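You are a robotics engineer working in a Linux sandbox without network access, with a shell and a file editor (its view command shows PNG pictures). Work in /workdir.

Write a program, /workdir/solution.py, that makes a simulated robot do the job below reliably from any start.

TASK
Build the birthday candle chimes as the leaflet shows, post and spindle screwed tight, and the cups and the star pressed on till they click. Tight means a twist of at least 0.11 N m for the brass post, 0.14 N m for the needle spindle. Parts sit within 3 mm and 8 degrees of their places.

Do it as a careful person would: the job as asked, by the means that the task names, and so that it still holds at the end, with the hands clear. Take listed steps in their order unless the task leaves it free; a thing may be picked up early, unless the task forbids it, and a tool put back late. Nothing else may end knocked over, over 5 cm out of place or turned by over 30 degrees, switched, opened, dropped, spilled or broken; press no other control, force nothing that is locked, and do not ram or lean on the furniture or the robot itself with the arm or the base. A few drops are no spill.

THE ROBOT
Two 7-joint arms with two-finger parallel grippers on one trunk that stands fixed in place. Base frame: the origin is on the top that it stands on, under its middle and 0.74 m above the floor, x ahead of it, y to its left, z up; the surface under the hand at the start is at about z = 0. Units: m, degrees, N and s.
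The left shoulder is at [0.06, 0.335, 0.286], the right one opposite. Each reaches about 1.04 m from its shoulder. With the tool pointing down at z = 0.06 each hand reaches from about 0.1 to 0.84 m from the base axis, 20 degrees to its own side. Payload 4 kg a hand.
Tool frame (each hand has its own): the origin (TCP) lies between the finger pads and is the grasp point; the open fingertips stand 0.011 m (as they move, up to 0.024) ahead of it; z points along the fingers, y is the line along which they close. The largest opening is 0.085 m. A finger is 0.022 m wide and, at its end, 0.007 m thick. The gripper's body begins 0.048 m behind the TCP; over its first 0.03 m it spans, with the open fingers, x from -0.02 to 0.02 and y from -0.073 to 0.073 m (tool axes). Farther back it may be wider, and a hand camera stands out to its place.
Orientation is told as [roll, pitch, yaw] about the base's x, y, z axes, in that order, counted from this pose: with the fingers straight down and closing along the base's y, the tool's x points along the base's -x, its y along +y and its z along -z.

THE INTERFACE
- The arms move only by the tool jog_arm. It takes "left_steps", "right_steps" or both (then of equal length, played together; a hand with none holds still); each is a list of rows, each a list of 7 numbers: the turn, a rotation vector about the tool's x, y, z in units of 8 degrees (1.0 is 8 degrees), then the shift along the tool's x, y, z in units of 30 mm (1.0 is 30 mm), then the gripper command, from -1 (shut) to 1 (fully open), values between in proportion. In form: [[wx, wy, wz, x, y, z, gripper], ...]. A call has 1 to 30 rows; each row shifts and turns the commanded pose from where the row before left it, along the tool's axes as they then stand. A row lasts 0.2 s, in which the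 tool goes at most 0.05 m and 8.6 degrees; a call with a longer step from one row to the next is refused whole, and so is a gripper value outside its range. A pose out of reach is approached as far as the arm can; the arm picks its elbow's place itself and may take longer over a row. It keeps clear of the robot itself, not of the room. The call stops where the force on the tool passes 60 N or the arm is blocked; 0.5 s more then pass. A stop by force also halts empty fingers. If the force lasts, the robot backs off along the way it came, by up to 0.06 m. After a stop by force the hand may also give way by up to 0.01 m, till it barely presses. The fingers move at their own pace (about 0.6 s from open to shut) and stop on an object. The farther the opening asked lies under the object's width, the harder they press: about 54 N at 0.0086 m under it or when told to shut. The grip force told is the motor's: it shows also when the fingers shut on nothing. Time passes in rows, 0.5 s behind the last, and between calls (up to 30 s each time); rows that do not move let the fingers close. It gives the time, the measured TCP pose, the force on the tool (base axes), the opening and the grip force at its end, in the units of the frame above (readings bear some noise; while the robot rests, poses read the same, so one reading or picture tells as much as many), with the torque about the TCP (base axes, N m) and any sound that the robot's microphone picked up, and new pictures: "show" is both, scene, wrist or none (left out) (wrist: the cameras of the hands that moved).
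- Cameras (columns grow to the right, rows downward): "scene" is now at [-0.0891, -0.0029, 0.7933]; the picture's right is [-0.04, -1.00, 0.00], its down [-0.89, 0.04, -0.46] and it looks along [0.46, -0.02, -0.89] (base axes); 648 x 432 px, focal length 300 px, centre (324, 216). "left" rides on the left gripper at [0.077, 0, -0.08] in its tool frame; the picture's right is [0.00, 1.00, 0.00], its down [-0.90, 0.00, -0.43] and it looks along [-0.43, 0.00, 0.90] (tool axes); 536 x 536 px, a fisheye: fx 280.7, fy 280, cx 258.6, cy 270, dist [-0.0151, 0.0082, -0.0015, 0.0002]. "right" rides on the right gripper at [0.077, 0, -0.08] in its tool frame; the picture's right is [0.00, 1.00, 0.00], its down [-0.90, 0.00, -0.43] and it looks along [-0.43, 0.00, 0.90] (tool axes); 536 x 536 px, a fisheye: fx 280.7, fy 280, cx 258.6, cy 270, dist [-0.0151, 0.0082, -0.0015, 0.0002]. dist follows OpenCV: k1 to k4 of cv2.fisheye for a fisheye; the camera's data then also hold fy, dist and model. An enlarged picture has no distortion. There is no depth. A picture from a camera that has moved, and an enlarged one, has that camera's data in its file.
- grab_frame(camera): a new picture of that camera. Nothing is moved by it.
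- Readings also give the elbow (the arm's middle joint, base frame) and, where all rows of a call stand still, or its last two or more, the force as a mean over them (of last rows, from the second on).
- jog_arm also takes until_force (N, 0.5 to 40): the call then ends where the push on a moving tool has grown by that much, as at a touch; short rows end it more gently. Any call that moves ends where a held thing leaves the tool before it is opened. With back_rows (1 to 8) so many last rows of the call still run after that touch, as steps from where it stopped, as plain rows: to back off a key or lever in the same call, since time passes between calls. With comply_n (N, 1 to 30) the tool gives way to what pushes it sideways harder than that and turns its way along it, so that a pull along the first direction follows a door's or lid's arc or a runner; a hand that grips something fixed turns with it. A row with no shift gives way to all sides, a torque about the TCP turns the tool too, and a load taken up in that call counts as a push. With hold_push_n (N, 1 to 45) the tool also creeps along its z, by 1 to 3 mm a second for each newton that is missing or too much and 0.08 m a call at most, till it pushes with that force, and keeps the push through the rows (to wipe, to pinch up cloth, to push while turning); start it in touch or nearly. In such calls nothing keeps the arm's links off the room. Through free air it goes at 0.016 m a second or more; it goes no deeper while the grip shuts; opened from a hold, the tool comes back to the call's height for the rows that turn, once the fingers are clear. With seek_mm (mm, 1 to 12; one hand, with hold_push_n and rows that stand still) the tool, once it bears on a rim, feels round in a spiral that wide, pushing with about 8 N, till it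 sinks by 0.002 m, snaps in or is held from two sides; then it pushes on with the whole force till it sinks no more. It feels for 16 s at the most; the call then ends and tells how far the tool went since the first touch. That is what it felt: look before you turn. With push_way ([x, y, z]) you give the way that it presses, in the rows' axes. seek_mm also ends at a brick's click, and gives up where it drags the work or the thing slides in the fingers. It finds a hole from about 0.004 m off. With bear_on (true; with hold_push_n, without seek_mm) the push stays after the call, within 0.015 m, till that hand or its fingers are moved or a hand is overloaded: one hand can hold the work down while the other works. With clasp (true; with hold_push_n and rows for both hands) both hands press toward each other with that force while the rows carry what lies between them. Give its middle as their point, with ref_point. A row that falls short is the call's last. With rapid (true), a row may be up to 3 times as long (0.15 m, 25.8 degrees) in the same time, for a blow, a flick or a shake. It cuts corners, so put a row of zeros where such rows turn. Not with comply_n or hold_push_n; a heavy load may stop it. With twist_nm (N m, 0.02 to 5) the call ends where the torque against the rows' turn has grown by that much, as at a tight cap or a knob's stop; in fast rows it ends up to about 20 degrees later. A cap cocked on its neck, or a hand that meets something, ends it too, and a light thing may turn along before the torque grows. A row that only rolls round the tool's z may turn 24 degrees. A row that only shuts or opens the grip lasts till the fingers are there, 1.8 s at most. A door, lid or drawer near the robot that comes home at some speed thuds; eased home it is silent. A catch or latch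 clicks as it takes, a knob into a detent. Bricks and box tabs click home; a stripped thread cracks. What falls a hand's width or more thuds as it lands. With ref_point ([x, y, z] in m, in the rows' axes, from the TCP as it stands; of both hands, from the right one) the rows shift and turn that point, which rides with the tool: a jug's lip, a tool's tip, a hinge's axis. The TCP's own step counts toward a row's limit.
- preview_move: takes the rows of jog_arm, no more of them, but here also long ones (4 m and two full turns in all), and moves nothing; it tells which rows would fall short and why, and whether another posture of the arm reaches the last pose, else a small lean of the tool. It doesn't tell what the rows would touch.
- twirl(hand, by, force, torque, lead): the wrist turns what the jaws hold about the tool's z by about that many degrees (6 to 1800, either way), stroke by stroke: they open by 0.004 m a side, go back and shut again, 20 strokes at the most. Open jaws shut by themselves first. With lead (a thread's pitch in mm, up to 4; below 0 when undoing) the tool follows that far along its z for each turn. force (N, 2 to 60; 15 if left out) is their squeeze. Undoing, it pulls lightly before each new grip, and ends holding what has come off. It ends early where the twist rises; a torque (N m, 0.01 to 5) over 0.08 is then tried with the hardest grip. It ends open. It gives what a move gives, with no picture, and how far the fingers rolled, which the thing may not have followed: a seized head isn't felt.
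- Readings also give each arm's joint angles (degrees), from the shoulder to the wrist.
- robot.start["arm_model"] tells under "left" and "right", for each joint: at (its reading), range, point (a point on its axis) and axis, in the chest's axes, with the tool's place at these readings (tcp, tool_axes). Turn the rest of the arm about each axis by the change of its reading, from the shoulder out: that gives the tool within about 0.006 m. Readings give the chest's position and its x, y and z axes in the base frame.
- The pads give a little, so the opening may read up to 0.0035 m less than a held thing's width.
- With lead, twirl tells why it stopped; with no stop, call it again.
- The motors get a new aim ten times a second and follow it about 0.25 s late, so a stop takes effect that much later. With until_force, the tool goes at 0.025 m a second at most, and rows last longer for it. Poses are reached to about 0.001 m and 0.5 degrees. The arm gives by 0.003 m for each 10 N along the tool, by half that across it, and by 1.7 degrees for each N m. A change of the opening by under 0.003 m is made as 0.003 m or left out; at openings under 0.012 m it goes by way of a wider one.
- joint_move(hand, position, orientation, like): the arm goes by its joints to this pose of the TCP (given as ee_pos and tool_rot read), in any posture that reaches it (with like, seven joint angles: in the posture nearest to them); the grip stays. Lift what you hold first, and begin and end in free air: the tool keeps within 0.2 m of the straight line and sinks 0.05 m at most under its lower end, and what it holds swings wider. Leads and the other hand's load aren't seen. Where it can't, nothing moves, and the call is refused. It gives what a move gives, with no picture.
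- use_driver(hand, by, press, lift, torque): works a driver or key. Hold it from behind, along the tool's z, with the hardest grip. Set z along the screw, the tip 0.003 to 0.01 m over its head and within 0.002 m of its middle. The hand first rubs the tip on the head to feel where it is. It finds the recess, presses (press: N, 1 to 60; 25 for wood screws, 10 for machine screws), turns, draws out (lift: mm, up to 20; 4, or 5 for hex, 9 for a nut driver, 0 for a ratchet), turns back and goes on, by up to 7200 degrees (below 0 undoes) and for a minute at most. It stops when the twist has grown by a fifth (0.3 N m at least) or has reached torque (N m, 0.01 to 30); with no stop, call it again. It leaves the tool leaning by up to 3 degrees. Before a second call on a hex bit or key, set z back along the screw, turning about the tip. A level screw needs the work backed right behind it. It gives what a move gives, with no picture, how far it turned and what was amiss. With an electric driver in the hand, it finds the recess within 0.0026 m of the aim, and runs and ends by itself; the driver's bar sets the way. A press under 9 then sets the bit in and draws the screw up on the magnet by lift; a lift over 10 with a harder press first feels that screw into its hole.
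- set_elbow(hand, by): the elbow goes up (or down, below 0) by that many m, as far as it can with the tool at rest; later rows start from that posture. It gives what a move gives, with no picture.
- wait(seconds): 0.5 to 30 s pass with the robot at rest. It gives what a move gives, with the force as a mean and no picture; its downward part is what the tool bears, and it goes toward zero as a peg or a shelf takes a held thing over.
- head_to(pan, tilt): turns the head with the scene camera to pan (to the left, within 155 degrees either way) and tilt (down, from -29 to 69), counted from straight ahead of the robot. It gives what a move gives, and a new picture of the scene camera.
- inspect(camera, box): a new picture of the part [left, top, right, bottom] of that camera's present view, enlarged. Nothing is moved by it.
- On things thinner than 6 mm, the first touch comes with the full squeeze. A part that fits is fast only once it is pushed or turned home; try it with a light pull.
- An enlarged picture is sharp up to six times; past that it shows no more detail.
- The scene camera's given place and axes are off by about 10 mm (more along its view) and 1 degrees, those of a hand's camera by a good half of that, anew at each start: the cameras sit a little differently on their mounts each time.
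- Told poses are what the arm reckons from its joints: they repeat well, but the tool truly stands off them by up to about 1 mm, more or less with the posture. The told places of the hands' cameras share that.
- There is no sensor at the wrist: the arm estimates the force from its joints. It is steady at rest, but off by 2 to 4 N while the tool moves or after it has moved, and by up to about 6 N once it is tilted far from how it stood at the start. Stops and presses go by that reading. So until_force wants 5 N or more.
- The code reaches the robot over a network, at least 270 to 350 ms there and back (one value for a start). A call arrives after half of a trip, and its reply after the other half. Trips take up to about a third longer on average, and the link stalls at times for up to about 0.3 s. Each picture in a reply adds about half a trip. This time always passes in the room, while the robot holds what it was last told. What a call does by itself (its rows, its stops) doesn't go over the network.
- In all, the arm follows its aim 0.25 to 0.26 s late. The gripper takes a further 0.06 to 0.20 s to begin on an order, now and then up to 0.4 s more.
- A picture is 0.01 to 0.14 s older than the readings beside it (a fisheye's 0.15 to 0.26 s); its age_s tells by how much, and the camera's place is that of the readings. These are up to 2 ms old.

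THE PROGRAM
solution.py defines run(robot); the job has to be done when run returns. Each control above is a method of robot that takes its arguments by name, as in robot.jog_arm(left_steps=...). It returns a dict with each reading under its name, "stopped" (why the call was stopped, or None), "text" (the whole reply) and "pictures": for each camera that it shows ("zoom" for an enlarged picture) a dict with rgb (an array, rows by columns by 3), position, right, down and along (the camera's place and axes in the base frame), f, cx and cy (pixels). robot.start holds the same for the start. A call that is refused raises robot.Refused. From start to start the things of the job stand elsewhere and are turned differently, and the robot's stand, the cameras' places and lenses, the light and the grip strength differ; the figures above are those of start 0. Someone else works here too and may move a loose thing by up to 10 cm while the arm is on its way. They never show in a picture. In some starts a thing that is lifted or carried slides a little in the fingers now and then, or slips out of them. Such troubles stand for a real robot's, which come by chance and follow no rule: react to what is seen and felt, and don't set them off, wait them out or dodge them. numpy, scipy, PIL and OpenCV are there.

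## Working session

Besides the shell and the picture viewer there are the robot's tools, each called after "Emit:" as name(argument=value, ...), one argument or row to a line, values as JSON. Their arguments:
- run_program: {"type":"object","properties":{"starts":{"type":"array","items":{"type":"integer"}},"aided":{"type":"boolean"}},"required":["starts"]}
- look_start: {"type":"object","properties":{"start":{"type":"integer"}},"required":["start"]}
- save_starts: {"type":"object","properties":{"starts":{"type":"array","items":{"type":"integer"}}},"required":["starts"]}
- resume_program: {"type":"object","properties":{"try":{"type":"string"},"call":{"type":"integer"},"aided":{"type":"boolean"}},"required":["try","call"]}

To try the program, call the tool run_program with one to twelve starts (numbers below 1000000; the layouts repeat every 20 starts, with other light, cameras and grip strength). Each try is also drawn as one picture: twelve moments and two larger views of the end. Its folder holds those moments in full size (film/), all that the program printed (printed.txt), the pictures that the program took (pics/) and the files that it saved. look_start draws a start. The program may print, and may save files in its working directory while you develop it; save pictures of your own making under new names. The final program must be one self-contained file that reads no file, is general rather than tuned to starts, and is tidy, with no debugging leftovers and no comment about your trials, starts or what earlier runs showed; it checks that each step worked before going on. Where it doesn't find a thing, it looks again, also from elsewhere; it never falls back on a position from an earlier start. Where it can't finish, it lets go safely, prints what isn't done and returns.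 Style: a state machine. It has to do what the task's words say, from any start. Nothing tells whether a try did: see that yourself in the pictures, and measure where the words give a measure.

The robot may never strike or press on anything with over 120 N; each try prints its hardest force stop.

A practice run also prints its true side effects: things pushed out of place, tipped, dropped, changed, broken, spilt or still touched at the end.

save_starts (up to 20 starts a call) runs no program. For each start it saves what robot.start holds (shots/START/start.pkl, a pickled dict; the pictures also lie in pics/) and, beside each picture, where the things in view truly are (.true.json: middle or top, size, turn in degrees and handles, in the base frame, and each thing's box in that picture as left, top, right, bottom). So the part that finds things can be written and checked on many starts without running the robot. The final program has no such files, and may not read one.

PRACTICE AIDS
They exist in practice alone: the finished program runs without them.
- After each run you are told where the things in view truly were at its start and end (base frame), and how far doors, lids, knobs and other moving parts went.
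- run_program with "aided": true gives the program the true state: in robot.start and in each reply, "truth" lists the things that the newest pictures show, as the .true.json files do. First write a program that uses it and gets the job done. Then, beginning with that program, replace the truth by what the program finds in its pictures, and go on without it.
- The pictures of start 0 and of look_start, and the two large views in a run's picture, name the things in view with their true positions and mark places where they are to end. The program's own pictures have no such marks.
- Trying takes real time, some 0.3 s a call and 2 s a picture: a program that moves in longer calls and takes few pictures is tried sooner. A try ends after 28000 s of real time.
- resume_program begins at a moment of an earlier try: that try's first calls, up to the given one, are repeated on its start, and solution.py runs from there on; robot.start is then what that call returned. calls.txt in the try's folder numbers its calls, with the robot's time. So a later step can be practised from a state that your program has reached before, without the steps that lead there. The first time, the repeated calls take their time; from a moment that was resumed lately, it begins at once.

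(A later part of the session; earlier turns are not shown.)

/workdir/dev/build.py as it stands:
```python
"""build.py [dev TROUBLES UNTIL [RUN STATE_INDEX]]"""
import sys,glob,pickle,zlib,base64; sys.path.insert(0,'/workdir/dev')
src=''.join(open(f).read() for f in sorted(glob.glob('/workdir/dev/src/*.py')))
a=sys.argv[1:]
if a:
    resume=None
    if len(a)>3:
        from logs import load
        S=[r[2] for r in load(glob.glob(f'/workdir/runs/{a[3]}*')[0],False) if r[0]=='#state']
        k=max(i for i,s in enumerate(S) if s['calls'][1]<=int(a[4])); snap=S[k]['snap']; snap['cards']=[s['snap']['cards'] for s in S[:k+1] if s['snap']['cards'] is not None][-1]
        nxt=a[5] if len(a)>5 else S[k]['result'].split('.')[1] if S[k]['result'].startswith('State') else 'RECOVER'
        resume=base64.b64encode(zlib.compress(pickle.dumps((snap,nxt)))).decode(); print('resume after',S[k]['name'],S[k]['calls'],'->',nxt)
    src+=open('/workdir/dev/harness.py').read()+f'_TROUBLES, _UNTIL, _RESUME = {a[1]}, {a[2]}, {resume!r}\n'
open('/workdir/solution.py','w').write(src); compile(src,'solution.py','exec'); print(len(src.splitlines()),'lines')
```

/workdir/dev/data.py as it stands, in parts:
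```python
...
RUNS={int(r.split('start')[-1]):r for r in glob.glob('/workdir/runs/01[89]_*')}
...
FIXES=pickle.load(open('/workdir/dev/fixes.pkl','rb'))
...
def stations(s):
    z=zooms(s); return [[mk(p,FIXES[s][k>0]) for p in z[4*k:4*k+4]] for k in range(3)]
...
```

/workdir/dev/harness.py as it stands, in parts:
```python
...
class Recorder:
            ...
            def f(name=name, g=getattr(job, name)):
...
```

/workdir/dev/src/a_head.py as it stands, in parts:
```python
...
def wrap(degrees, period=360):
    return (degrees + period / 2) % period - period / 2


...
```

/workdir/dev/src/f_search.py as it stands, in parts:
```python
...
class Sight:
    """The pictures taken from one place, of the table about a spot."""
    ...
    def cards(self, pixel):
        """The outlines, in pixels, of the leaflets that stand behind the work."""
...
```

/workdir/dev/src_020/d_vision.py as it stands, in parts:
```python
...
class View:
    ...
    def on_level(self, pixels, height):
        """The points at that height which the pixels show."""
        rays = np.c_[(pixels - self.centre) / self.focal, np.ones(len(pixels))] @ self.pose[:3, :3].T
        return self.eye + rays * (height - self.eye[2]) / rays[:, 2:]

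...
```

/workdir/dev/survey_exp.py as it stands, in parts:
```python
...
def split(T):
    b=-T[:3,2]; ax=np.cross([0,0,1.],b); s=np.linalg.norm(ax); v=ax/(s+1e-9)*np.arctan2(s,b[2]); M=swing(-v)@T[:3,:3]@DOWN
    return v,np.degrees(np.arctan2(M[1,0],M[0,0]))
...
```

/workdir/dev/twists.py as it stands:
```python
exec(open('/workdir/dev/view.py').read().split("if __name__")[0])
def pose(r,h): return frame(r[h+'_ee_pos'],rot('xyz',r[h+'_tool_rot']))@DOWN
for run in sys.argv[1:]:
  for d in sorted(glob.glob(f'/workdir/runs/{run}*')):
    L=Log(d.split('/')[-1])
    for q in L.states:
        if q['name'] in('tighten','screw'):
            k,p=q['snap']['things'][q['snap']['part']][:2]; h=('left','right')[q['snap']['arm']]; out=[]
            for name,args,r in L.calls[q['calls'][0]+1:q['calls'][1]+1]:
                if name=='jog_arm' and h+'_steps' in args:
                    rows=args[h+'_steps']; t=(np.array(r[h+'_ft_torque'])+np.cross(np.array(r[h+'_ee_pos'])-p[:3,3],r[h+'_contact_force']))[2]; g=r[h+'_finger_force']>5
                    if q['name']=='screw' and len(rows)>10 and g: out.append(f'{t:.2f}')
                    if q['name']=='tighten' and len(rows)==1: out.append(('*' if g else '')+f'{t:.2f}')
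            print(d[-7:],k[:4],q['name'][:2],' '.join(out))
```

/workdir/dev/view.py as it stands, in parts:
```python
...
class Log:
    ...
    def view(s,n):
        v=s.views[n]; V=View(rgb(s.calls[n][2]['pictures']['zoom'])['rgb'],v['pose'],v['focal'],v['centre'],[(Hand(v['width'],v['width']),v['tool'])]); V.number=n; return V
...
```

```bash
cd /workdir; cat > /tmp/t.py <<'E'
exec(open('/workdir/dev/view.py').read().split("if __name__")[0])
for s in sorted(RUNS):
    if s not in FIXES: continue
    S=[Sight(v,np.array([0.33,y]),0.27) for v,y in zip(stations(s),(0.42,0,-0.43))]
    print(s,' '.join('%.2f(%.2f %.2f)'%(c[:,0].min(),c[:,1].min(),c[:,1].max()) for si in S for o in si.cards(0.00125) for c in [si.overhead(0.00125).on_level(o,0)]),end=' | ')
E
OMP_NUM_THREADS=1 python3 /tmp/t.py; python3 dev/build.py dev 9 2600
```

```text
1 0.51(0.54 0.69) 0.51(-0.08 -0.02) 0.52(-0.20 -0.09) 0.53(-0.33 -0.21) | 2 0.46(0.59 0.69) 0.46(-0.26 0.08) 0.45(-0.35 -0.16) | 3 0.50(0.15 0.19) 0.50(0.19 0.27) 0.51(-0.16 -0.07) 0.50(-0.05 0.26) | 4 0.53(0.15 0.28) 0.51(-0.16 -0.06) 0.51(-0.06 0.27) | 5 0.43(0.15 0.24) 0.49(-0.21 -0.13) 0.44(-0.11 0.27) | 6 0.51(0.64 0.68) 0.49(-0.22 0.15) 0.52(-0.30 -0.22) | 7 0.51(0.64 0.68) 0.52(-0.27 -0.19) 0.52(-0.18 -0.06) 0.53(-0.02 0.07) 0.53(0.10 0.15) 0.52(-0.27 -0.18) | 8 0.53(-0.16 -0.09) 0.54(-0.06 0.06) 0.54(0.11 0.19) | 9 0.52(0.19 0.26) 0.53(-0.05 0.06) 0.53(0.10 0.19) 0.53(0.22 0.26) | 10 0.45(0.59 0.69) 0.45(-0.26 0.16) 0.46(-0.30 -0.17) | 11 0.50(0.64 0.69) 0.51(0.15 0.20) 0.54(-0.23 -0.15) 0.51(-0.13 0.22) 0.54(-0.22 -0.16) | 12 0.50(0.64 0.69) 0.54(0.18 0.24) 0.51(-0.20 -0.10) 0.52(-0.08 0.18) 0.54(0.20 0.26) | 13 0.51(-0.27 -0.20) 0.52(-0.18 0.07) 0.54(0.10 0.15) 0.51(-0.27 -0.19) | 14 0.51(0.16 0.25) 0.54(-0.17 -0.09) 0.53(-0.09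 0.05) 0.51(0.06 0.27) | 15 0.51(0.15 0.20) 0.51(-0.24 -0.16) 0.50(-0.12 0.23) 0.51(-0.21 -0.16) | 16 0.50(0.16 0.24) 0.51(-0.20 -0.11) 0.50(-0.09 0.27) | 17 0.51(0.54 0.68) 0.51(-0.11 0.02) 0.51(0.03 0.09) 0.51(-0.25 -0.12) 0.51(-0.33 -0.25) 0.51(-0.24 -0.16) | 18 0.53(0.20 0.30) 0.53(0.33 0.39) 0.54(-0.03 0.05) 0.53(0.06 0.20) | 1916 lines
```

Emit:
run_program(
  starts=[22,24,29,30,32,33,34,35,36,37,38,39],
  aided=true,
)

```text
start 22: the program ran to its end; ended at 1082 s after 429 calls; force stops 0; side effects: none; picture: runs/021_start22/film.png
truly, at the start (base frame, m): blue chime base middle [0.219, -0.095, 0.019], turned -86.0 degrees; red chime candle middle [0.317, 0.223, 0.051], turned -96.0 degrees; red chime candle middle [0.31, 0.163, 0.051], turned -96.0 degrees; red chime candle middle [0.304, 0.104, 0.051], turned -96.0 degrees; red chime candle middle [0.297, 0.044, 0.051], turned -96.0 degrees; steel bell bracket middle [0.206, -0.344, 0.039], turned -94.0 degrees; copper bell middle [0.117, -0.255, 0.01], turned -47.0 degrees; copper bell middle [0.139, -0.501, 0.01], turned 93.0 degrees; brass vane wheel middle [0.313, -0.471, 0.065], turned -94.0 degrees; brass candle cup middle [0.208, 0.321, 0.017], turned -61.0 degrees; brass candle cup middle [0.362, 0.141, 0.017], turned -92.0 degrees; brass candle cup middle [0.426, 0.146, 0.017], turned -23.0 degrees; brass candle cup middle [0.137, 0.097, 0.017], turned 0.0 degrees; brass post middle [0.294, -0.305, 0.061], turned -94.0 degrees; needle spindle middle [0.415, -0.465, 0.015], turned 34.0 degrees; yellow star middle [0.444, -0.068, 0.006], turned 131.0 degrees
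truly, at the end (base frame, m): blue chime base middle [0.219, -0.097, 0.019], turned -96.0 degrees; red chime candle middle [0.317, 0.223, 0.051], turned -96.0 degrees; red chime candle middle [0.31, 0.163, 0.051], turned -96.0 degrees; red chime candle middle [0.304, 0.104, 0.051], turned -96.0 degrees; red chime candle middle [0.297, 0.044, 0.051], turned -96.0 degrees; steel bell bracket middle [0.206, -0.344, 0.039], turned -94.0 degrees; copper bell middle [0.117, -0.255, 0.01], turned -47.0 degrees; copper bell middle [0.139, -0.501, 0.01], turned 93.0 degrees; brass vane wheel middle [0.313, -0.471, 0.065], turned -94.0 degrees; brass candle cup middle [0.389, 0.026, 0.017], turned -31.0 degrees; brass candle cup middle [0.42, 0.115, 0.017], turned -115.0 degrees; brass candle cup middle [0.449, 0.205, 0.017], turned 5.0 degrees; brass candle cup middle [0.36, -0.065, 0.017], turned -55.0 degrees; brass post middle [0.219, -0.097, 0.075], turned -55.0 degrees; needle spindle middle [0.415, -0.465, 0.015], turned 34.0 degrees; yellow star middle [0.444, -0.068, 0.006], turned 131.0 degrees
insert: the cup does not go in
insert: the cup does not go in
insert: the cup does not go in
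insert: the cup does not go in
insert: the cup does not go in
insert: the cup does not go in
Not done: cup, 4 of 4.
Not done: candle, 4 of 4.
Not done: bracket, 1 of 1.
Not done: spindle, 1 of 1.
Not done: bell, 2 of 2.
Not done: wheel, 1 of 1.
Not done: star, 1 of 1.
end 1082s pos1 cup0 can0 bra0 spi0 bel0 whe0 sta0

start 24: the program ran to its end; ended at 1351 s after 653 calls; force stops 0; side effects: none; picture: runs/021_start24/film.png
truly, at the start (base frame, m): blue chime base middle [0.177, 0.052, 0.019], turned -156.0 degrees; red chime candle middle [0.359, 0.39, 0.051], turned -90.0 degrees; red chime candle middle [0.359, 0.33, 0.051], turned -90.0 degrees; red chime candle middle [0.359, 0.27, 0.051], turned -90.0 degrees; red chime candle middle [0.359, 0.21, 0.051], turned -90.0 degrees; steel bell bracket middle [0.265, -0.16, 0.039], turned -87.0 degrees; copper bell middle [0.174, -0.361, 0.01], turned -22.0 degrees; copper bell middle [0.19, -0.187, 0.01], turned 82.0 degrees; brass vane wheel middle [0.448, -0.286, 0.053], turned -25.0 degrees; brass candle cup middle [0.369, 0.462, 0.017], turned -161.0 degrees; brass candle cup middle [0.417, 0.383, 0.017], turned 46.0 degrees; brass candle cup middle [0.418, 0.271, 0.017], turned -8.0 degrees; brass candle cup middle [0.209, 0.453, 0.017], turned -16.0 degrees; brass post middle [0.347, -0.111, 0.061], turned -87.0 degrees; needle spindle middle [0.471, 0.19, 0.008], turned 9.0 degrees; yellow star middle [0.394, -0.106, 0.018], turned 71.0 degrees
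truly, at the end (base frame, m): blue chime base middle [0.177, 0.054, 0.019], turned -157.0 degrees; red chime candle middle [0.155, -0.001, 0.071], turned -178.0 degrees; red chime candle middle [0.233, 0.032, 0.071], turned -142.0 degrees; red chime candle middle [0.122, 0.076, 0.071], turned -142.0 degrees; red chime candle middle [0.2, 0.11, 0.071], turned -139.0 degrees; steel bell bracket middle [0.177, 0.054, 0.123], turned -66.0 degrees; copper bell middle [0.159, 0.094, 0.124], turned -134.0 degrees; copper bell middle [0.151, 0.043, 0.032], turned 32.0 degrees; brass vane wheel middle [0.448, -0.286, 0.053], turned -25.0 degrees; brass candle cup middle [0.233, 0.032, 0.03], turned -48.0 degrees; brass candle cup middle [0.121, 0.077, 0.03], turned 55.0 degrees; brass candle cup middle [0.199, 0.11, 0.03], turned -89.0 degrees; brass candle cup middle [0.155, -0.001, 0.03], turned -54.0 degrees; brass post middle [0.177, 0.054, 0.075], turned -63.0 degrees; needle spindle middle [0.177, 0.054, 0.158], turned 44.0 degrees; yellow star middle [0.394, -0.106, 0.018], turned 71.0 degrees
carry: the bell has left the fingers
plan: there is no way to grasp the bell
plan: there is no way to grasp the bell
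plan: there is no way to grasp the bell
plan: there is no way to grasp the bell
plan: there is no way to grasp the bell
plan: there is no way to grasp the bell
Not done: bell, 1 of 2.
Not done: wheel, 1 of 1.
Not done: star, 1 of 1.
end 1350s pos1 cup4 can4 bra1 spi1 bel1 whe0 sta0

start 29: the program ran to its end; ended at 1560 s after 817 calls; force stops 0; side effects: none; picture: runs/021_start29/film.png
truly, at the start (base frame, m): blue chime base middle [0.194, 0.044, 0.019], turned 171.0 degrees; red chime candle middle [0.377, 0.369, 0.051], turned -92.0 degrees; red chime candle middle [0.374, 0.309, 0.051], turned -92.0 degrees; red chime candle middle [0.372, 0.249, 0.051], turned -92.0 degrees; red chime candle middle [0.37, 0.189, 0.051], turned -92.0 degrees; steel bell bracket middle [0.284, -0.156, 0.039], turned -96.0 degrees; copper bell middle [0.192, -0.159, 0.01], turned -33.0 degrees; copper bell middle [0.209, -0.323, 0.01], turned 40.0 degrees; brass vane wheel middle [0.385, -0.356, 0.053], turned 22.0 degrees; brass candle cup middle [0.173, 0.218, 0.017], turned 164.0 degrees; brass candle cup middle [0.378, 0.058, 0.017], turned -4.0 degrees; brass candle cup middle [0.202, 0.382, 0.017], turned 121.0 degrees; brass candle cup middle [0.37, 0.469, 0.017], turned 171.0 degrees; brass post middle [0.373, -0.12, 0.061], turned -96.0 degrees; needle spindle middle [0.402, -0.195, 0.02], turned -49.0 degrees; yellow star middle [0.411, -0.05, 0.006], turned 6.0 degrees
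truly, at the end (base frame, m): blue chime base middle [0.193, 0.044, 0.019], turned 170.0 degrees; red chime candle middle [0.227, -0.005, 0.071], turned -177.0 degrees; red chime candle middle [0.144, 0.01, 0.071], turned -158.0 degrees; red chime candle middle [0.242, 0.079, 0.071], turned -131.0 degrees; red chime candle middle [0.159, 0.093, 0.071], turned -144.0 degrees; steel bell bracket middle [0.194, 0.044, 0.123], turned -10.0 degrees; copper bell middle [0.15, 0.051, 0.124], turned -86.0 degrees; brass vane wheel middle [0.194, 0.044, 0.175], turned 36.0 degrees; brass candle cup middle [0.144, 0.01, 0.03], turned 154.0 degrees; brass candle cup middle [0.159, 0.093, 0.03], turned 46.0 degrees; brass candle cup middle [0.228, -0.005, 0.03], turned 22.0 degrees; brass candle cup middle [0.242, 0.079, 0.03], turned -51.0 degrees; brass post middle [0.193, 0.044, 0.075], turned -61.0 degrees; needle spindle middle [0.193, 0.044, 0.158], turned -17.0 degrees; yellow star middle [0.194, 0.044, 0.238], turned 170.0 degrees; wooden flyer middle [0.359, 0.692, 0.038], turned 87.0 degrees
pick: the bracket has left the fingers
approach: the wheel is no longer there
approach: the wheel is no longer there
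inspect: the candle does not sit in its place
find: no candle lies where one was expected
approach: 1.1581731484790772 is not a number from -1 to 1
recover: 1.1581731484790772 is not a number from -1 to 1
recover: 1.1581731484790772 is not a number from -1 to 1
recover: 1.1581731484790772 is not a number from -1 to 1
dev stop
end 1560s pos1 cup4 can3 bra1 spi1 bel2 whe1 sta1

start 30: the program ran to its end; ended at 1033 s after 537 calls; force stops 0; side effects: none; picture: runs/021_start30/film.png
truly, at the start (base frame, m): blue chime base middle [0.239, -0.099, 0.019], turned -94.0 degrees; red chime candle middle [0.306, 0.244, 0.051], turned -94.0 degrees; red chime candle middle [0.302, 0.185, 0.051], turned -94.0 degrees; red chime candle middle [0.298, 0.125, 0.051], turned -94.0 degrees; red chime candle middle [0.295, 0.065, 0.051], turned -94.0 degrees; steel bell bracket middle [0.186, -0.293, 0.039], turned -91.0 degrees; copper bell middle [0.37, -0.207, 0.01], turned -170.0 degrees; copper bell middle [0.428, -0.374, 0.01], turned 180.0 degrees; brass vane wheel middle [0.327, -0.478, 0.053], turned -13.0 degrees; brass candle cup middle [0.381, 0.063, 0.017], turned 151.0 degrees; brass candle cup middle [0.117, 0.095, 0.017], turned -23.0 degrees; brass candle cup middle [0.398, -0.116, 0.017], turned 44.0 degrees; brass candle cup middle [0.212, 0.338, 0.017], turned -138.0 degrees; brass post middle [0.272, -0.25, 0.061], turned -91.0 degrees; needle spindle middle [0.283, -0.323, 0.02], turned -6.0 degrees; yellow star middle [0.199, -0.532, 0.006], turned -127.0 degrees
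truly, at the end (base frame, m): blue chime base middle [0.214, -0.139, 0.019], turned -156.0 degrees; red chime candle middle [0.236, -0.084, 0.071], turned -144.0 degrees; red chime candle middle [0.27, -0.161, 0.071], turned -130.0 degrees; red chime candle middle [0.158, -0.117, 0.071], turned -130.0 degrees; red chime candle middle [0.193, -0.195, 0.071], turned -115.0 degrees; steel bell bracket middle [0.186, -0.294, 0.039], turned -91.0 degrees; copper bell middle [0.37, -0.207, 0.01], turned -170.0 degrees; copper bell middle [0.428, -0.374, 0.01], turned 180.0 degrees; brass vane wheel middle [0.326, -0.478, 0.053], turned -13.0 degrees; brass candle cup middle [0.158, -0.118, 0.03], turned 130.0 degrees; brass candle cup middle [0.27, -0.161, 0.03], turned -74.0 degrees; brass candle cup middle [0.236, -0.083, 0.03], turned 54.0 degrees; brass candle cup middle [0.192, -0.195, 0.03], turned -99.0 degrees; brass post middle [0.214, -0.139, 0.075], turned -112.0 degrees; needle spindle middle [0.283, -0.323, 0.02], turned -9.0 degrees; yellow star middle [0.199, -0.532, 0.006], turned -127.0 degrees
tighten: the post is not where it was
screw: the fingers closed to 19 mm instead of 22 mm
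screw: the post is not where it was
screw: the fingers closed to 19 mm instead of 22 mm
screw: the post is not where it was
approach: 1.3762774863277731 is not a number from -1 to 1
recover: 1.3762774863277731 is not a number from -1 to 1
recover: 1.3762774863277731 is not a number from -1 to 1
recover: 1.3762774863277731 is not a number from -1 to 1
dev stop
end 1032s pos1 cup4 can4 bra0 spi0 bel0 whe0 sta0

start 32: the program ran to its end; ended at 1147 s after 596 calls; force stops 0; side effects: ch bell0 is still touched; picture: runs/021_start32/film.png
truly, at the start (base frame, m): blue chime base middle [0.335, -0.044, 0.019], turned -89.0 degrees; red chime candle middle [0.407, 0.291, 0.051], turned -89.0 degrees; red chime candle middle [0.408, 0.232, 0.051], turned -89.0 degrees; red chime candle middle [0.41, 0.172, 0.051], turned -89.0 degrees; red chime candle middle [0.411, 0.112, 0.051], turned -89.0 degrees; steel bell bracket middle [0.268, -0.263, 0.039], turned -88.0 degrees; copper bell middle [0.185, -0.279, 0.01], turned 159.0 degrees; copper bell middle [0.455, -0.177, 0.017], turned -148.0 degrees; brass vane wheel middle [0.454, -0.418, 0.053], turned -73.0 degrees; brass candle cup middle [0.224, 0.372, 0.017], turned -164.0 degrees; brass candle cup middle [0.188, 0.063, 0.017], turned -73.0 degrees; brass candle cup middle [0.173, 0.173, 0.017], turned 180.0 degrees; brass candle cup middle [0.215, 0.244, 0.017], turned -53.0 degrees; brass post middle [0.351, -0.215, 0.061], turned -88.0 degrees; needle spindle middle [0.191, -0.095, 0.008], turned 168.0 degrees; yellow star middle [0.187, -0.434, 0.006], turned -141.0 degrees
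truly, at the end (base frame, m): blue chime base middle [0.333, -0.043, 0.019], turned -95.0 degrees; red chime candle middle [0.295, 0.002, 0.071], turned -139.0 degrees; red chime candle middle [0.379, -0.005, 0.071], turned -109.0 degrees; red chime candle middle [0.372, -0.089, 0.071], turned -109.0 degrees; red chime candle middle [0.287, -0.082, 0.071], turned -105.0 degrees; steel bell bracket middle [0.334, -0.043, 0.123], turned -95.0 degrees; copper bell middle [0.186, -0.279, 0.197], turned 159.0 degrees; copper bell middle [0.455, -0.177, 0.017], turned -148.0 degrees; brass vane wheel middle [0.452, -0.422, 0.053], turned -73.0 degrees; brass candle cup middle [0.372, -0.089, 0.03], turned -153.0 degrees; brass candle cup middle [0.379, -0.004, 0.03], turned -103.0 degrees; brass candle cup middle [0.295, 0.003, 0.03], turned 161.0 degrees; brass candle cup middle [0.288, -0.082, 0.03], turned -87.0 degrees; brass post middle [0.333, -0.043, 0.075], turned -93.0 degrees; needle spindle middle [0.333, -0.043, 0.158], turned 12.0 degrees; yellow star middle [0.187, -0.434, 0.006], turned -141.0 degrees
carry: the left hand cannot rise
recover: the left arm has no room to go on
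recover: the left arm has no room to go on
recover: the left arm has no room to go on
recover: the left arm has no room to go on
recover: the left arm has no room to go on
recover: the left arm has no room to go on
recover: the left arm has no room to go on
recover: the left arm has no room to go on
dev stop
end 1147s pos1 cup4 can4 bra1 spi1 bel0 whe0 sta0

start 33: the program ran to its end; ended at 1611 s after 800 calls; force stops 0; side effects: none; picture: runs/021_start33/film.png
truly, at the start (base frame, m): blue chime base middle [0.266, 0.048, 0.019], turned -11.0 degrees; red chime candle middle [0.359, 0.39, 0.051], turned -90.0 degrees; red chime candle middle [0.359, 0.33, 0.051], turned -90.0 degrees; red chime candle middle [0.359, 0.27, 0.051], turned -90.0 degrees; red chime candle middle [0.359, 0.21, 0.051], turned -90.0 degrees; steel bell bracket middle [0.245, -0.174, 0.039], turned -91.0 degrees; copper bell middle [0.163, -0.306, 0.01], turned -146.0 degrees; copper bell middle [0.449, -0.176, 0.017], turned -34.0 degrees; brass vane wheel middle [0.382, -0.337, 0.053], turned 59.0 degrees; brass candle cup middle [0.221, 0.255, 0.017], turned 179.0 degrees; brass candle cup middle [0.421, 0.24, 0.017], turned 154.0 degrees; brass candle cup middle [0.421, 0.176, 0.017], turned 87.0 degrees; brass candle cup middle [0.229, 0.388, 0.015], turned 129.0 degrees; brass post middle [0.331, -0.13, 0.061], turned -91.0 degrees; needle spindle middle [0.465, -0.076, 0.008], turned 27.0 degrees; yellow star middle [0.288, -0.224, 0.018], turned 5.0 degrees
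truly, at the end (base frame, m): blue chime base middle [0.265, 0.048, 0.019], turned -12.0 degrees; red chime candle middle [0.299, -0.002, 0.071], turned -178.0 degrees; red chime candle middle [0.316, 0.081, 0.071], turned -162.0 degrees; red chime candle middle [0.232, 0.098, 0.071], turned -146.0 degrees; red chime candle middle [0.215, 0.015, 0.071], turned -145.0 degrees; steel bell bracket middle [0.265, 0.048, 0.123], turned -102.0 degrees; copper bell middle [0.275, 0.091, 0.124], turned 22.0 degrees; copper bell middle [0.255, 0.005, 0.124], turned 76.0 degrees; brass vane wheel middle [0.265, 0.048, 0.175], turned 168.0 degrees; brass candle cup middle [0.232, 0.098, 0.03], turned 64.0 degrees; brass candle cup middle [0.315, 0.081, 0.03], turned 67.0 degrees; brass candle cup middle [0.215, 0.015, 0.03], turned 30.0 degrees; brass candle cup middle [0.298, -0.002, 0.03], turned -180.0 degrees; brass post middle [0.265, 0.048, 0.075], turned -73.0 degrees; needle spindle middle [0.265, 0.048, 0.158], turned -14.0 degrees; yellow star middle [0.265, 0.048, 0.238], turned 78.0 degrees
approach: the cup is no longer there
pick: the fingers closed to 38 mm instead of 43 mm
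end 1611s pos1 cup4 can4 bra1 spi1 bel2 whe1 sta1

start 34: the program ran to its end; ended at 1451 s after 753 calls; force stops 0; side effects: none; picture: runs/021_start34/film.png
truly, at the start (base frame, m): blue chime base middle [0.341, 0.04, 0.019], turned -87.0 degrees; red chime candle middle [0.359, 0.39, 0.051], turned -90.0 degrees; red chime candle middle [0.359, 0.33, 0.051], turned -90.0 degrees; red chime candle middle [0.359, 0.27, 0.051], turned -90.0 degrees; red chime candle middle [0.359, 0.21, 0.051], turned -90.0 degrees; steel bell bracket middle [0.29, -0.158, 0.039], turned -91.0 degrees; copper bell middle [0.239, -0.336, 0.017], turned -81.0 degrees; copper bell middle [0.161, -0.214, 0.01], turned -102.0 degrees; brass vane wheel middle [0.402, -0.281, 0.065], turned -91.0 degrees; brass candle cup middle [0.19, 0.115, 0.017], turned -146.0 degrees; brass candle cup middle [0.209, 0.196, 0.017], turned -112.0 degrees; brass candle cup middle [0.454, 0.29, 0.017], turned 78.0 degrees; brass candle cup middle [0.318, 0.487, 0.017], turned 35.0 degrees; brass post middle [0.376, -0.115, 0.061], turned -91.0 degrees; needle spindle middle [0.273, -0.238, 0.021], turned -177.0 degrees; yellow star middle [0.503, -0.266, 0.006], turned 71.0 degrees
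truly, at the end (base frame, m): blue chime base middle [0.338, 0.04, 0.019], turned -88.0 degrees; red chime candle middle [0.382, -0.001, 0.071], turned -178.0 degrees; red chime candle middle [0.297, -0.004, 0.071], turned -162.0 degrees; red chime candle middle [0.294, 0.08, 0.071], turned -147.0 degrees; red chime candle middle [0.379, 0.084, 0.071], turned -118.0 degrees; steel bell bracket middle [0.338, 0.04, 0.123], turned -88.0 degrees; copper bell middle [0.34, -0.005, 0.124], turned -154.0 degrees; copper bell middle [0.337, 0.084, 0.124], turned -72.0 degrees; brass vane wheel middle [0.338, 0.04, 0.175], turned -177.0 degrees; brass candle cup middle [0.379, 0.084, 0.03], turned -175.0 degrees; brass candle cup middle [0.297, -0.004, 0.03], turned -138.0 degrees; brass candle cup middle [0.382, -0.001, 0.03], turned 80.0 degrees; brass candle cup middle [0.294, 0.081, 0.03], turned -53.0 degrees; brass post middle [0.338, 0.04, 0.075], turned -89.0 degrees; needle spindle middle [0.338, 0.04, 0.158], turned -77.0 degrees; yellow star middle [0.338, 0.041, 0.238], turned 92.0 degrees
approach: the left arm finds no way there
pick: the fingers closed to 32 mm instead of 36 mm
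end 1450s pos1 cup4 can4 bra1 spi1 bel2 whe1 sta1

start 35: the program ran to its end; ended at 1598 s after 916 calls; force stops 0; side effects: none; picture: runs/021_start35/film.png
truly, at the start (base frame, m): blue chime base middle [0.253, 0.027, 0.019], turned -92.0 degrees; red chime candle middle [0.359, 0.39, 0.051], turned -90.0 degrees; red chime candle middle [0.359, 0.33, 0.051], turned -90.0 degrees; red chime candle middle [0.359, 0.27, 0.051], turned -90.0 degrees; red chime candle middle [0.359, 0.21, 0.051], turned -90.0 degrees; steel bell bracket middle [0.287, -0.18, 0.039], turned -95.0 degrees; copper bell middle [0.188, -0.224, 0.01], turned -72.0 degrees; copper bell middle [0.339, -0.243, 0.022], turned -28.0 degrees; brass vane wheel middle [0.401, -0.372, 0.053], turned -46.0 degrees; brass candle cup middle [0.392, 0.15, 0.017], turned 42.0 degrees; brass candle cup middle [0.342, 0.473, 0.017], turned 117.0 degrees; brass candle cup middle [0.218, 0.308, 0.017], turned -164.0 degrees; brass candle cup middle [0.251, 0.467, 0.017], turned -160.0 degrees; brass post middle [0.376, -0.142, 0.061], turned -95.0 degrees; needle spindle middle [0.444, 0.038, 0.008], turned 64.0 degrees; yellow star middle [0.268, -0.399, 0.011], turned 17.0 degrees
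truly, at the end (base frame, m): blue chime base middle [0.252, 0.026, 0.019], turned -121.0 degrees; red chime candle middle [0.194, 0.012, 0.071], turned 160.0 degrees; red chime candle middle [0.31, 0.04, 0.071], turned 172.0 degrees; red chime candle middle [0.238, 0.084, 0.071], turned -177.0 degrees; red chime candle middle [0.267, -0.032, 0.071], turned -151.0 degrees; steel bell bracket middle [0.252, 0.025, 0.123], turned -119.0 degrees; copper bell middle [0.233, -0.001, 0.128], turned -4.0 degrees; copper bell middle [0.273, 0.064, 0.124], turned -42.0 degrees; brass vane wheel middle [0.401, -0.372, 0.053], turned -46.0 degrees; brass candle cup middle [0.238, 0.084, 0.03], turned -4.0 degrees; brass candle cup middle [0.194, 0.012, 0.03], turned -19.0 degrees; brass candle cup middle [0.266, -0.032, 0.03], turned 134.0 degrees; brass candle cup middle [0.311, 0.04, 0.03], turned -177.0 degrees; brass post middle [0.252, 0.026, 0.075], turned -109.0 degrees; needle spindle middle [0.252, 0.026, 0.158], turned -53.0 degrees; yellow star middle [0.268, -0.4, 0.011], turned 17.0 degrees
check: the bell does not sit in its place
check: the bell does not sit in its place
find: no bell lies where one was expected
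Not done: bell, 1 of 2.
Not done: wheel, 1 of 1.
Not done: star, 1 of 1.
end 1598s pos1 cup4 can4 bra1 spi1 bel1 whe0 sta0

start 36: the program ran to its end; ended at 1675 s after 965 calls; force stops 0; side effects: none; picture: runs/021_start36/film.png
truly, at the start (base frame, m): blue chime base middle [0.27, 0.038, 0.019], turned 84.0 degrees; red chime candle middle [0.359, 0.39, 0.051], turned -90.0 degrees; red chime candle middle [0.359, 0.33, 0.051], turned -90.0 degrees; red chime candle middle [0.359, 0.27, 0.051], turned -90.0 degrees; red chime candle middle [0.359, 0.21, 0.051], turned -90.0 degrees; steel bell bracket middle [0.259, -0.15, 0.039], turned -90.0 degrees; copper bell middle [0.435, -0.089, 0.022], turned -64.0 degrees; copper bell middle [0.331, -0.382, 0.01], turned 155.0 degrees; brass vane wheel middle [0.374, -0.27, 0.065], turned -90.0 degrees; brass candle cup middle [0.409, 0.438, 0.017], turned 135.0 degrees; brass candle cup middle [0.429, 0.343, 0.017], turned -71.0 degrees; brass candle cup middle [0.45, 0.008, 0.017], turned 131.0 degrees; brass candle cup middle [0.196, 0.367, 0.017], turned -46.0 degrees; brass post middle [0.344, -0.105, 0.061], turned -90.0 degrees; needle spindle middle [0.181, -0.284, 0.008], turned -70.0 degrees; yellow star middle [0.208, -0.34, 0.009], turned 52.0 degrees
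truly, at the end (base frame, m): blue chime base middle [0.268, 0.037, 0.019], turned 56.0 degrees; red chime candle middle [0.209, 0.025, 0.071], turned 161.0 degrees; red chime candle middle [0.327, 0.049, 0.071], turned -169.0 degrees; red chime candle middle [0.256, 0.096, 0.071], turned -169.0 degrees; red chime candle middle [0.28, -0.022, 0.071], turned -153.0 degrees; steel bell bracket middle [0.268, 0.036, 0.123], turned -124.0 degrees; copper bell middle [0.293, 0.073, 0.124], turned -82.0 degrees; copper bell middle [0.244, -0.001, 0.124], turned -57.0 degrees; brass vane wheel middle [0.268, 0.037, 0.175], turned -33.0 degrees; brass candle cup middle [0.209, 0.025, 0.03], turned 26.0 degrees; brass candle cup middle [0.327, 0.049, 0.03], turned -151.0 degrees; brass candle cup middle [0.257, 0.096, 0.03], turned 83.0 degrees; brass candle cup middle [0.28, -0.022, 0.03], turned -65.0 degrees; brass post middle [0.268, 0.037, 0.075], turned -108.0 degrees; yellow star middle [0.268, 0.037, 0.238], turned -123.0 degrees; empty bobbin middle [0.266, 0.643, 0.046], turned -180.0 degrees
approach: the bell is no longer there
inspect: the bell does not sit in its place
find: no bell lies where one was expected
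Not done: bell, 1 of 2.
end 1675s pos1 cup4 can4 bra1 spi1 bel1 whe1 sta1

start 37: the program ran to its end; ended at 1423 s after 746 calls; force stops 0; side effects: ch bell0 is still touched; picture: runs/021_start37/film.png
truly, at the start (base frame, m): blue chime base middle [0.282, -0.17, 0.019], turned -84.0 degrees; red chime candle middle [0.203, 0.179, 0.051], turned -68.0 degrees; red chime candle middle [0.226, 0.123, 0.051], turned -68.0 degrees; red chime candle middle [0.249, 0.068, 0.051], turned -68.0 degrees; red chime candle middle [0.272, 0.012, 0.051], turned -68.0 degrees; steel bell bracket middle [0.256, -0.368, 0.039], turned -89.0 degrees; copper bell middle [0.173, -0.405, 0.01], turned 150.0 degrees; copper bell middle [0.273, -0.609, 0.01], turned 32.0 degrees; brass vane wheel middle [0.392, -0.546, 0.053], turned 172.0 degrees; brass candle cup middle [0.424, 0.156, 0.017], turned -98.0 degrees; brass candle cup middle [0.337, 0.283, 0.017], turned -89.0 degrees; brass candle cup middle [0.435, 0.084, 0.017], turned 120.0 degrees; brass candle cup middle [0.455, -0.039, 0.017], turned -144.0 degrees; brass post middle [0.34, -0.322, 0.061], turned -89.0 degrees; needle spindle middle [0.447, -0.283, 0.015], turned 26.0 degrees; yellow star middle [0.209, -0.327, 0.01], turned 175.0 degrees
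truly, at the end (base frame, m): blue chime base middle [0.279, -0.172, 0.019], turned -90.0 degrees; red chime candle middle [0.237, -0.214, 0.071], turned -82.0 degrees; red chime candle middle [0.237, -0.129, 0.071], turned -98.0 degrees; red chime candle middle [0.322, -0.214, 0.071], turned -100.0 degrees; red chime candle middle [0.322, -0.129, 0.071], turned -98.0 degrees; steel bell bracket middle [0.279, -0.172, 0.123], turned -90.0 degrees; copper bell middle [0.121, -0.313, 0.02], turned 159.0 degrees; copper bell middle [0.279, -0.128, 0.124], turned 107.0 degrees; brass vane wheel middle [0.385, -0.579, 0.053], turned 179.0 degrees; brass candle cup middle [0.237, -0.129, 0.03], turned -98.0 degrees; brass candle cup middle [0.237, -0.214, 0.03], turned -134.0 degrees; brass candle cup middle [0.321, -0.214, 0.03], turned 103.0 degrees; brass candle cup middle [0.322, -0.129, 0.03], turned -154.0 degrees; brass post middle [0.279, -0.172, 0.075], turned -74.0 degrees; needle spindle middle [0.279, -0.171, 0.158], turned 130.0 degrees; yellow star middle [0.205, -0.323, 0.006], turned -161.0 degrees
find: no spindle lies where one was expected
approach: the bell is no longer there
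pick: the fingers closed to 31 mm instead of 35 mm
pick: the bell has left the fingers
pick: the right arm has no room to go on
recover: the right arm has no room to go on
recover: the right arm has no room to go on
recover: the right arm has no room to go on
recover: the right arm has no room to go on
dev stop
end 1423s pos1 cup4 can4 bra1 spi1 bel1 whe0 sta0

start 38: the program ran to its end; ended at 1395 s after 706 calls; force stops 0; side effects: none; picture: runs/021_start38/film.png
truly, at the start (base frame, m): blue chime base middle [0.383, 0.159, 0.019], turned 170.0 degrees; red chime candle middle [0.359, 0.49, 0.051], turned -90.0 degrees; red chime candle middle [0.359, 0.43, 0.051], turned -90.0 degrees; red chime candle middle [0.359, 0.37, 0.051], turned -90.0 degrees; red chime candle middle [0.359, 0.31, 0.051], turned -90.0 degrees; steel bell bracket middle [0.17, -0.088, 0.039], turned -79.0 degrees; copper bell middle [0.284, -0.154, 0.022], turned 154.0 degrees; copper bell middle [0.125, -0.12, 0.016], turned -162.0 degrees; brass vane wheel middle [0.243, -0.323, 0.053], turned -99.0 degrees; brass candle cup middle [0.164, 0.227, 0.017], turned -169.0 degrees; brass candle cup middle [0.439, 0.496, 0.017], turned -106.0 degrees; brass candle cup middle [0.202, 0.435, 0.017], turned 82.0 degrees; brass candle cup middle [0.227, 0.553, 0.017], turned -155.0 degrees; brass post middle [0.244, -0.027, 0.061], turned -79.0 degrees; needle spindle middle [0.165, 0.094, 0.008], turned -123.0 degrees; yellow star middle [0.142, -0.218, 0.012], turned -62.0 degrees
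truly, at the end (base frame, m): blue chime base middle [0.381, 0.159, 0.019], turned 165.0 degrees; red chime candle middle [0.411, 0.107, 0.071], turned -149.0 degrees; red chime candle middle [0.434, 0.189, 0.071], turned -150.0 degrees; red chime candle middle [0.33, 0.129, 0.071], turned -149.0 degrees; red chime candle middle [0.352, 0.211, 0.071], turned -120.0 degrees; steel bell bracket middle [0.381, 0.159, 0.123], turned -15.0 degrees; copper bell middle [0.338, 0.17, 0.124], turned -161.0 degrees; copper bell middle [0.424, 0.148, 0.124], turned -147.0 degrees; brass vane wheel middle [0.381, 0.16, 0.175], turned -60.0 degrees; brass candle cup middle [0.411, 0.107, 0.03], turned 151.0 degrees; brass candle cup middle [0.329, 0.129, 0.03], turned -151.0 degrees; brass candle cup middle [0.433, 0.189, 0.03], turned 22.0 degrees; brass candle cup middle [0.351, 0.211, 0.03], turned 18.0 degrees; brass post middle [0.381, 0.159, 0.075], turned -42.0 degrees; needle spindle middle [0.381, 0.159, 0.158], turned 66.0 degrees; yellow star middle [0.382, 0.16, 0.238], turned -15.0 degrees
approach: the cup is no longer there
end 1394s pos1 cup4 can4 bra1 spi1 bel2 whe1 sta1

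start 39: the program ran to its end; ended at 1119 s after 454 calls; force stops 0; side effects: none; picture: runs/021_start39/film.png
truly, at the start (base frame, m): blue chime base middle [0.351, -0.063, 0.019], turned -84.0 degrees; red chime candle middle [0.412, 0.311, 0.051], turned -99.0 degrees; red chime candle middle [0.403, 0.252, 0.051], turned -99.0 degrees; red chime candle middle [0.393, 0.193, 0.051], turned -99.0 degrees; red chime candle middle [0.384, 0.134, 0.051], turned -99.0 degrees; steel bell bracket middle [0.271, -0.277, 0.039], turned -88.0 degrees; copper bell middle [0.171, -0.192, 0.01], turned -114.0 degrees; copper bell middle [0.444, -0.289, 0.022], turned -44.0 degrees; brass vane wheel middle [0.409, -0.453, 0.053], turned 79.0 degrees; brass candle cup middle [0.452, 0.222, 0.015], turned -134.0 degrees; brass candle cup middle [0.218, 0.346, 0.017], turned -97.0 degrees; brass candle cup middle [0.269, 0.238, 0.015], turned 178.0 degrees; brass candle cup middle [0.287, 0.1, 0.015], turned 171.0 degrees; brass post middle [0.355, -0.23, 0.061], turned -88.0 degrees; needle spindle middle [0.216, 0.0, 0.008], turned -85.0 degrees; yellow star middle [0.181, -0.353, 0.006], turned -118.0 degrees
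truly, at the end (base frame, m): blue chime base middle [0.348, -0.063, 0.019], turned -92.0 degrees; red chime candle middle [0.412, 0.311, 0.051], turned -99.0 degrees; red chime candle middle [0.403, 0.252, 0.051], turned -99.0 degrees; red chime candle middle [0.393, 0.193, 0.051], turned -99.0 degrees; red chime candle middle [0.384, 0.134, 0.051], turned -99.0 degrees; steel bell bracket middle [0.271, -0.277, 0.039], turned -88.0 degrees; copper bell middle [0.171, -0.192, 0.01], turned -114.0 degrees; copper bell middle [0.444, -0.289, 0.022], turned -44.0 degrees; brass vane wheel middle [0.409, -0.453, 0.053], turned 79.0 degrees; brass candle cup middle [0.269, 0.062, 0.015], turned 104.0 degrees; brass candle cup middle [0.209, 0.183, 0.017], turned -95.0 degrees; brass candle cup middle [0.451, 0.032, 0.015], turned 179.0 degrees; brass candle cup middle [0.209, 0.302, 0.015], turned -156.0 degrees; brass post middle [0.348, -0.063, 0.075], turned -76.0 degrees; needle spindle middle [0.216, 0.0, 0.008], turned -85.0 degrees; yellow star middle [0.181, -0.353, 0.006], turned -118.0 degrees
insert: the cup does not go in
insert: the cup does not go in
insert: the cup does not go in
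insert: the cup does not go in
insert: the cup does not go in
insert: the cup does not go in
Not done: cup, 4 of 4.
Not done: candle, 4 of 4.
Not done: bracket, 1 of 1.
Not done: spindle, 1 of 1.
Not done: bell, 2 of 2.
Not done: wheel, 1 of 1.
Not done: star, 1 of 1.
end 1119s pos1 cup0 can0 bra0 spi0 bel0 whe0 sta0
```

```bash
cd /workdir; cat > dev/base.py <<'E'
exec(open('/workdir/dev/view.py').read().split("if __name__")[0])
for d in sorted(glob.glob(f'/workdir/runs/{sys.argv[1]}*')):
    L=Log(d.split('/')[-1]); T={}
    for n,(name,args,r) in enumerate(L.calls):
        for t in r.get('truth') or []:
            if 'chime base' in t['name']: T[n]=np.r_[np.array(t['centre'][:2])*1e3,t['yaw']]
    if not T: continue
    last=T[min(T)]; out=[]
    for q in L.states:
        ns=[n for n in T if n<=q['calls'][1]]; now=T[max(ns)] if ns else last; dd=now-last; dd[2]=wrap(dd[2])
        p=q['snap']['things'][0][1] if q['snap']['things'] else None
        if norm(dd[:2])>2.5 or abs(dd[2])>2:
            part=q['snap']['things'][q['snap']['part']][0][:3] if q['snap']['part'] is not None else ''
            out.append(f"{q['name'][:5]}-{part}#{q['calls'][0]} {norm(dd[:2]):.0f}mm {dd[2]:.0f}°")
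        last=now
    print(d[-2:],'; '.join(out))
E
python3 dev/base.py 021; python3 dev/twists.py 021 | grep " ti " | cut -c5-330 | sed 's/0\././g'
```

```text
22 screw-pos#89 1mm -7°; tight-pos#120 1mm -3°
24 screw-spi#464 3mm 0°
29 
30 screw-pos#90 8mm -22°; screw-pos#134 33mm -20°; screw-pos#167 37mm -19°
32 screw-pos#89 2mm -5°
33 
34 
35 tight-spi#523 0mm -29°
36 tight-spi#522 1mm -28°
37 screw-pos#93 4mm -6°
38 screw-pos#91 1mm -4°
39 screw-pos#90 3mm -5°; tight-pos#120 0mm -3°
t22 post ti .04 -.11 -.04 -.09 -.04 *.05 *.28 *.37 *.43 .01
t24 post ti -.02 -.02 -.09 -.12 -.14 *-.11 *.23 *.14 *.10 *.20 *.37 -.11
t24 spin ti -.09 -.03 .05 .10 .16 -.03 *-.02 *.25 *.30 *.21 *.31 *.30 *.45 .12
t29 post ti -.02 -.05 -.04 -.04 -.01 *-.01 *.09 *.15 *.31 *.39 .01
t29 spin ti -.07 -.10 -.02 .01 .10 .09 *.14 *.32 *.40 *.36 .08
t30 post ti 
t30 post ti .01 -.18 -.13 -.09 -.14 *-.13 *-.01 *.06 *.34 *.28 -.11
t32 post ti -.06 -.05 .10 .06 .10 *.11 *.41 *.35 *.30 .02
t32 spin ti -.15 -.18 -.23 -.18 -.22 -.21 *-.25 *.01 *-.03 *.24 -.08 -.08
t33 post ti -.02 -.09 -.04 -.01 .09 *.06 *.46 *.58 *.48 .10
t33 spin ti .01 .10 .06 .18 .15 .16 *.11 *.33 *.36 *.56 .19
t34 post ti .22 .25 .11 .16 .28 *.16 *.44 *.35 *.53 *.33 *.51 .10
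t34 spin ti .06 .31 .15 .18 .25 .42 *.32 *.40 *.54 *.28 *.32 *.55 *.52 *.60 .16
t35 post ti -.06 -.06 -.03 -.04 -.05 *-.07 *.40 *.32 *.22 -.08
t35 spin ti -.07 -.10 -.08 .02 -.09 .00 *.01 *.25 *.17 *.16 *-.07 *-.01 *-.02 *.01 *-.00 *-.03 *.03 *.02 *-.02 .13 -.16 -.12 -.05 .06 -.10 -.05 *-.02 *.12 *.19 *.23 *.20 *.10 *.21 *.26 *.30 .10
t36 post ti -.10 -.02 -.01 -.08 -.01 *.05 *.36 *.22 *.10 -.02
t36 spin ti -.12 -.23 -.07 -.09 -.28 -.11 *-.13 *-.06 *.08 *.03 *.05 *-.20 *-.06 *-.08 *-.04 *.03 *.21 *.02 *.08 .07 .12 .01 .02 -.11 -.16 -.16 *-.13 *.14 *.24 *.26 -.05
t37 post ti .08 .05 -.00 -.01 -.05 *-.03 *.28 *.24 *.12 *.35 *.39 .15
t37 spin ti -.11 -.11 -.14 -.07 -.08 -.03 *-.03 *.01 *-.07 *.04 *.03 *.13 *.20 *.16 *.21 -.23
t38 post ti .05 -.04 .32 .22 .10 *.11 *.52 *.38 *.25 -.01
t38 spin ti .04 .04 .08 -.02 .15 .01 *-.04 *.13 *.29 *.25 *.35 *.49 .14
t39 post ti .00 -.17 -.21 -.26 -.27 *-.21 *-.06 *-.21 *-.22 *-.21 *-.07 *-.13 *-.02 *-.06 *-.19 *-.24 *-.12 *-.06 -.39 .01 -.19 -.16 -.19 -.21 *-.17 *-.01 *.03 *.09 *.12 -.09
```

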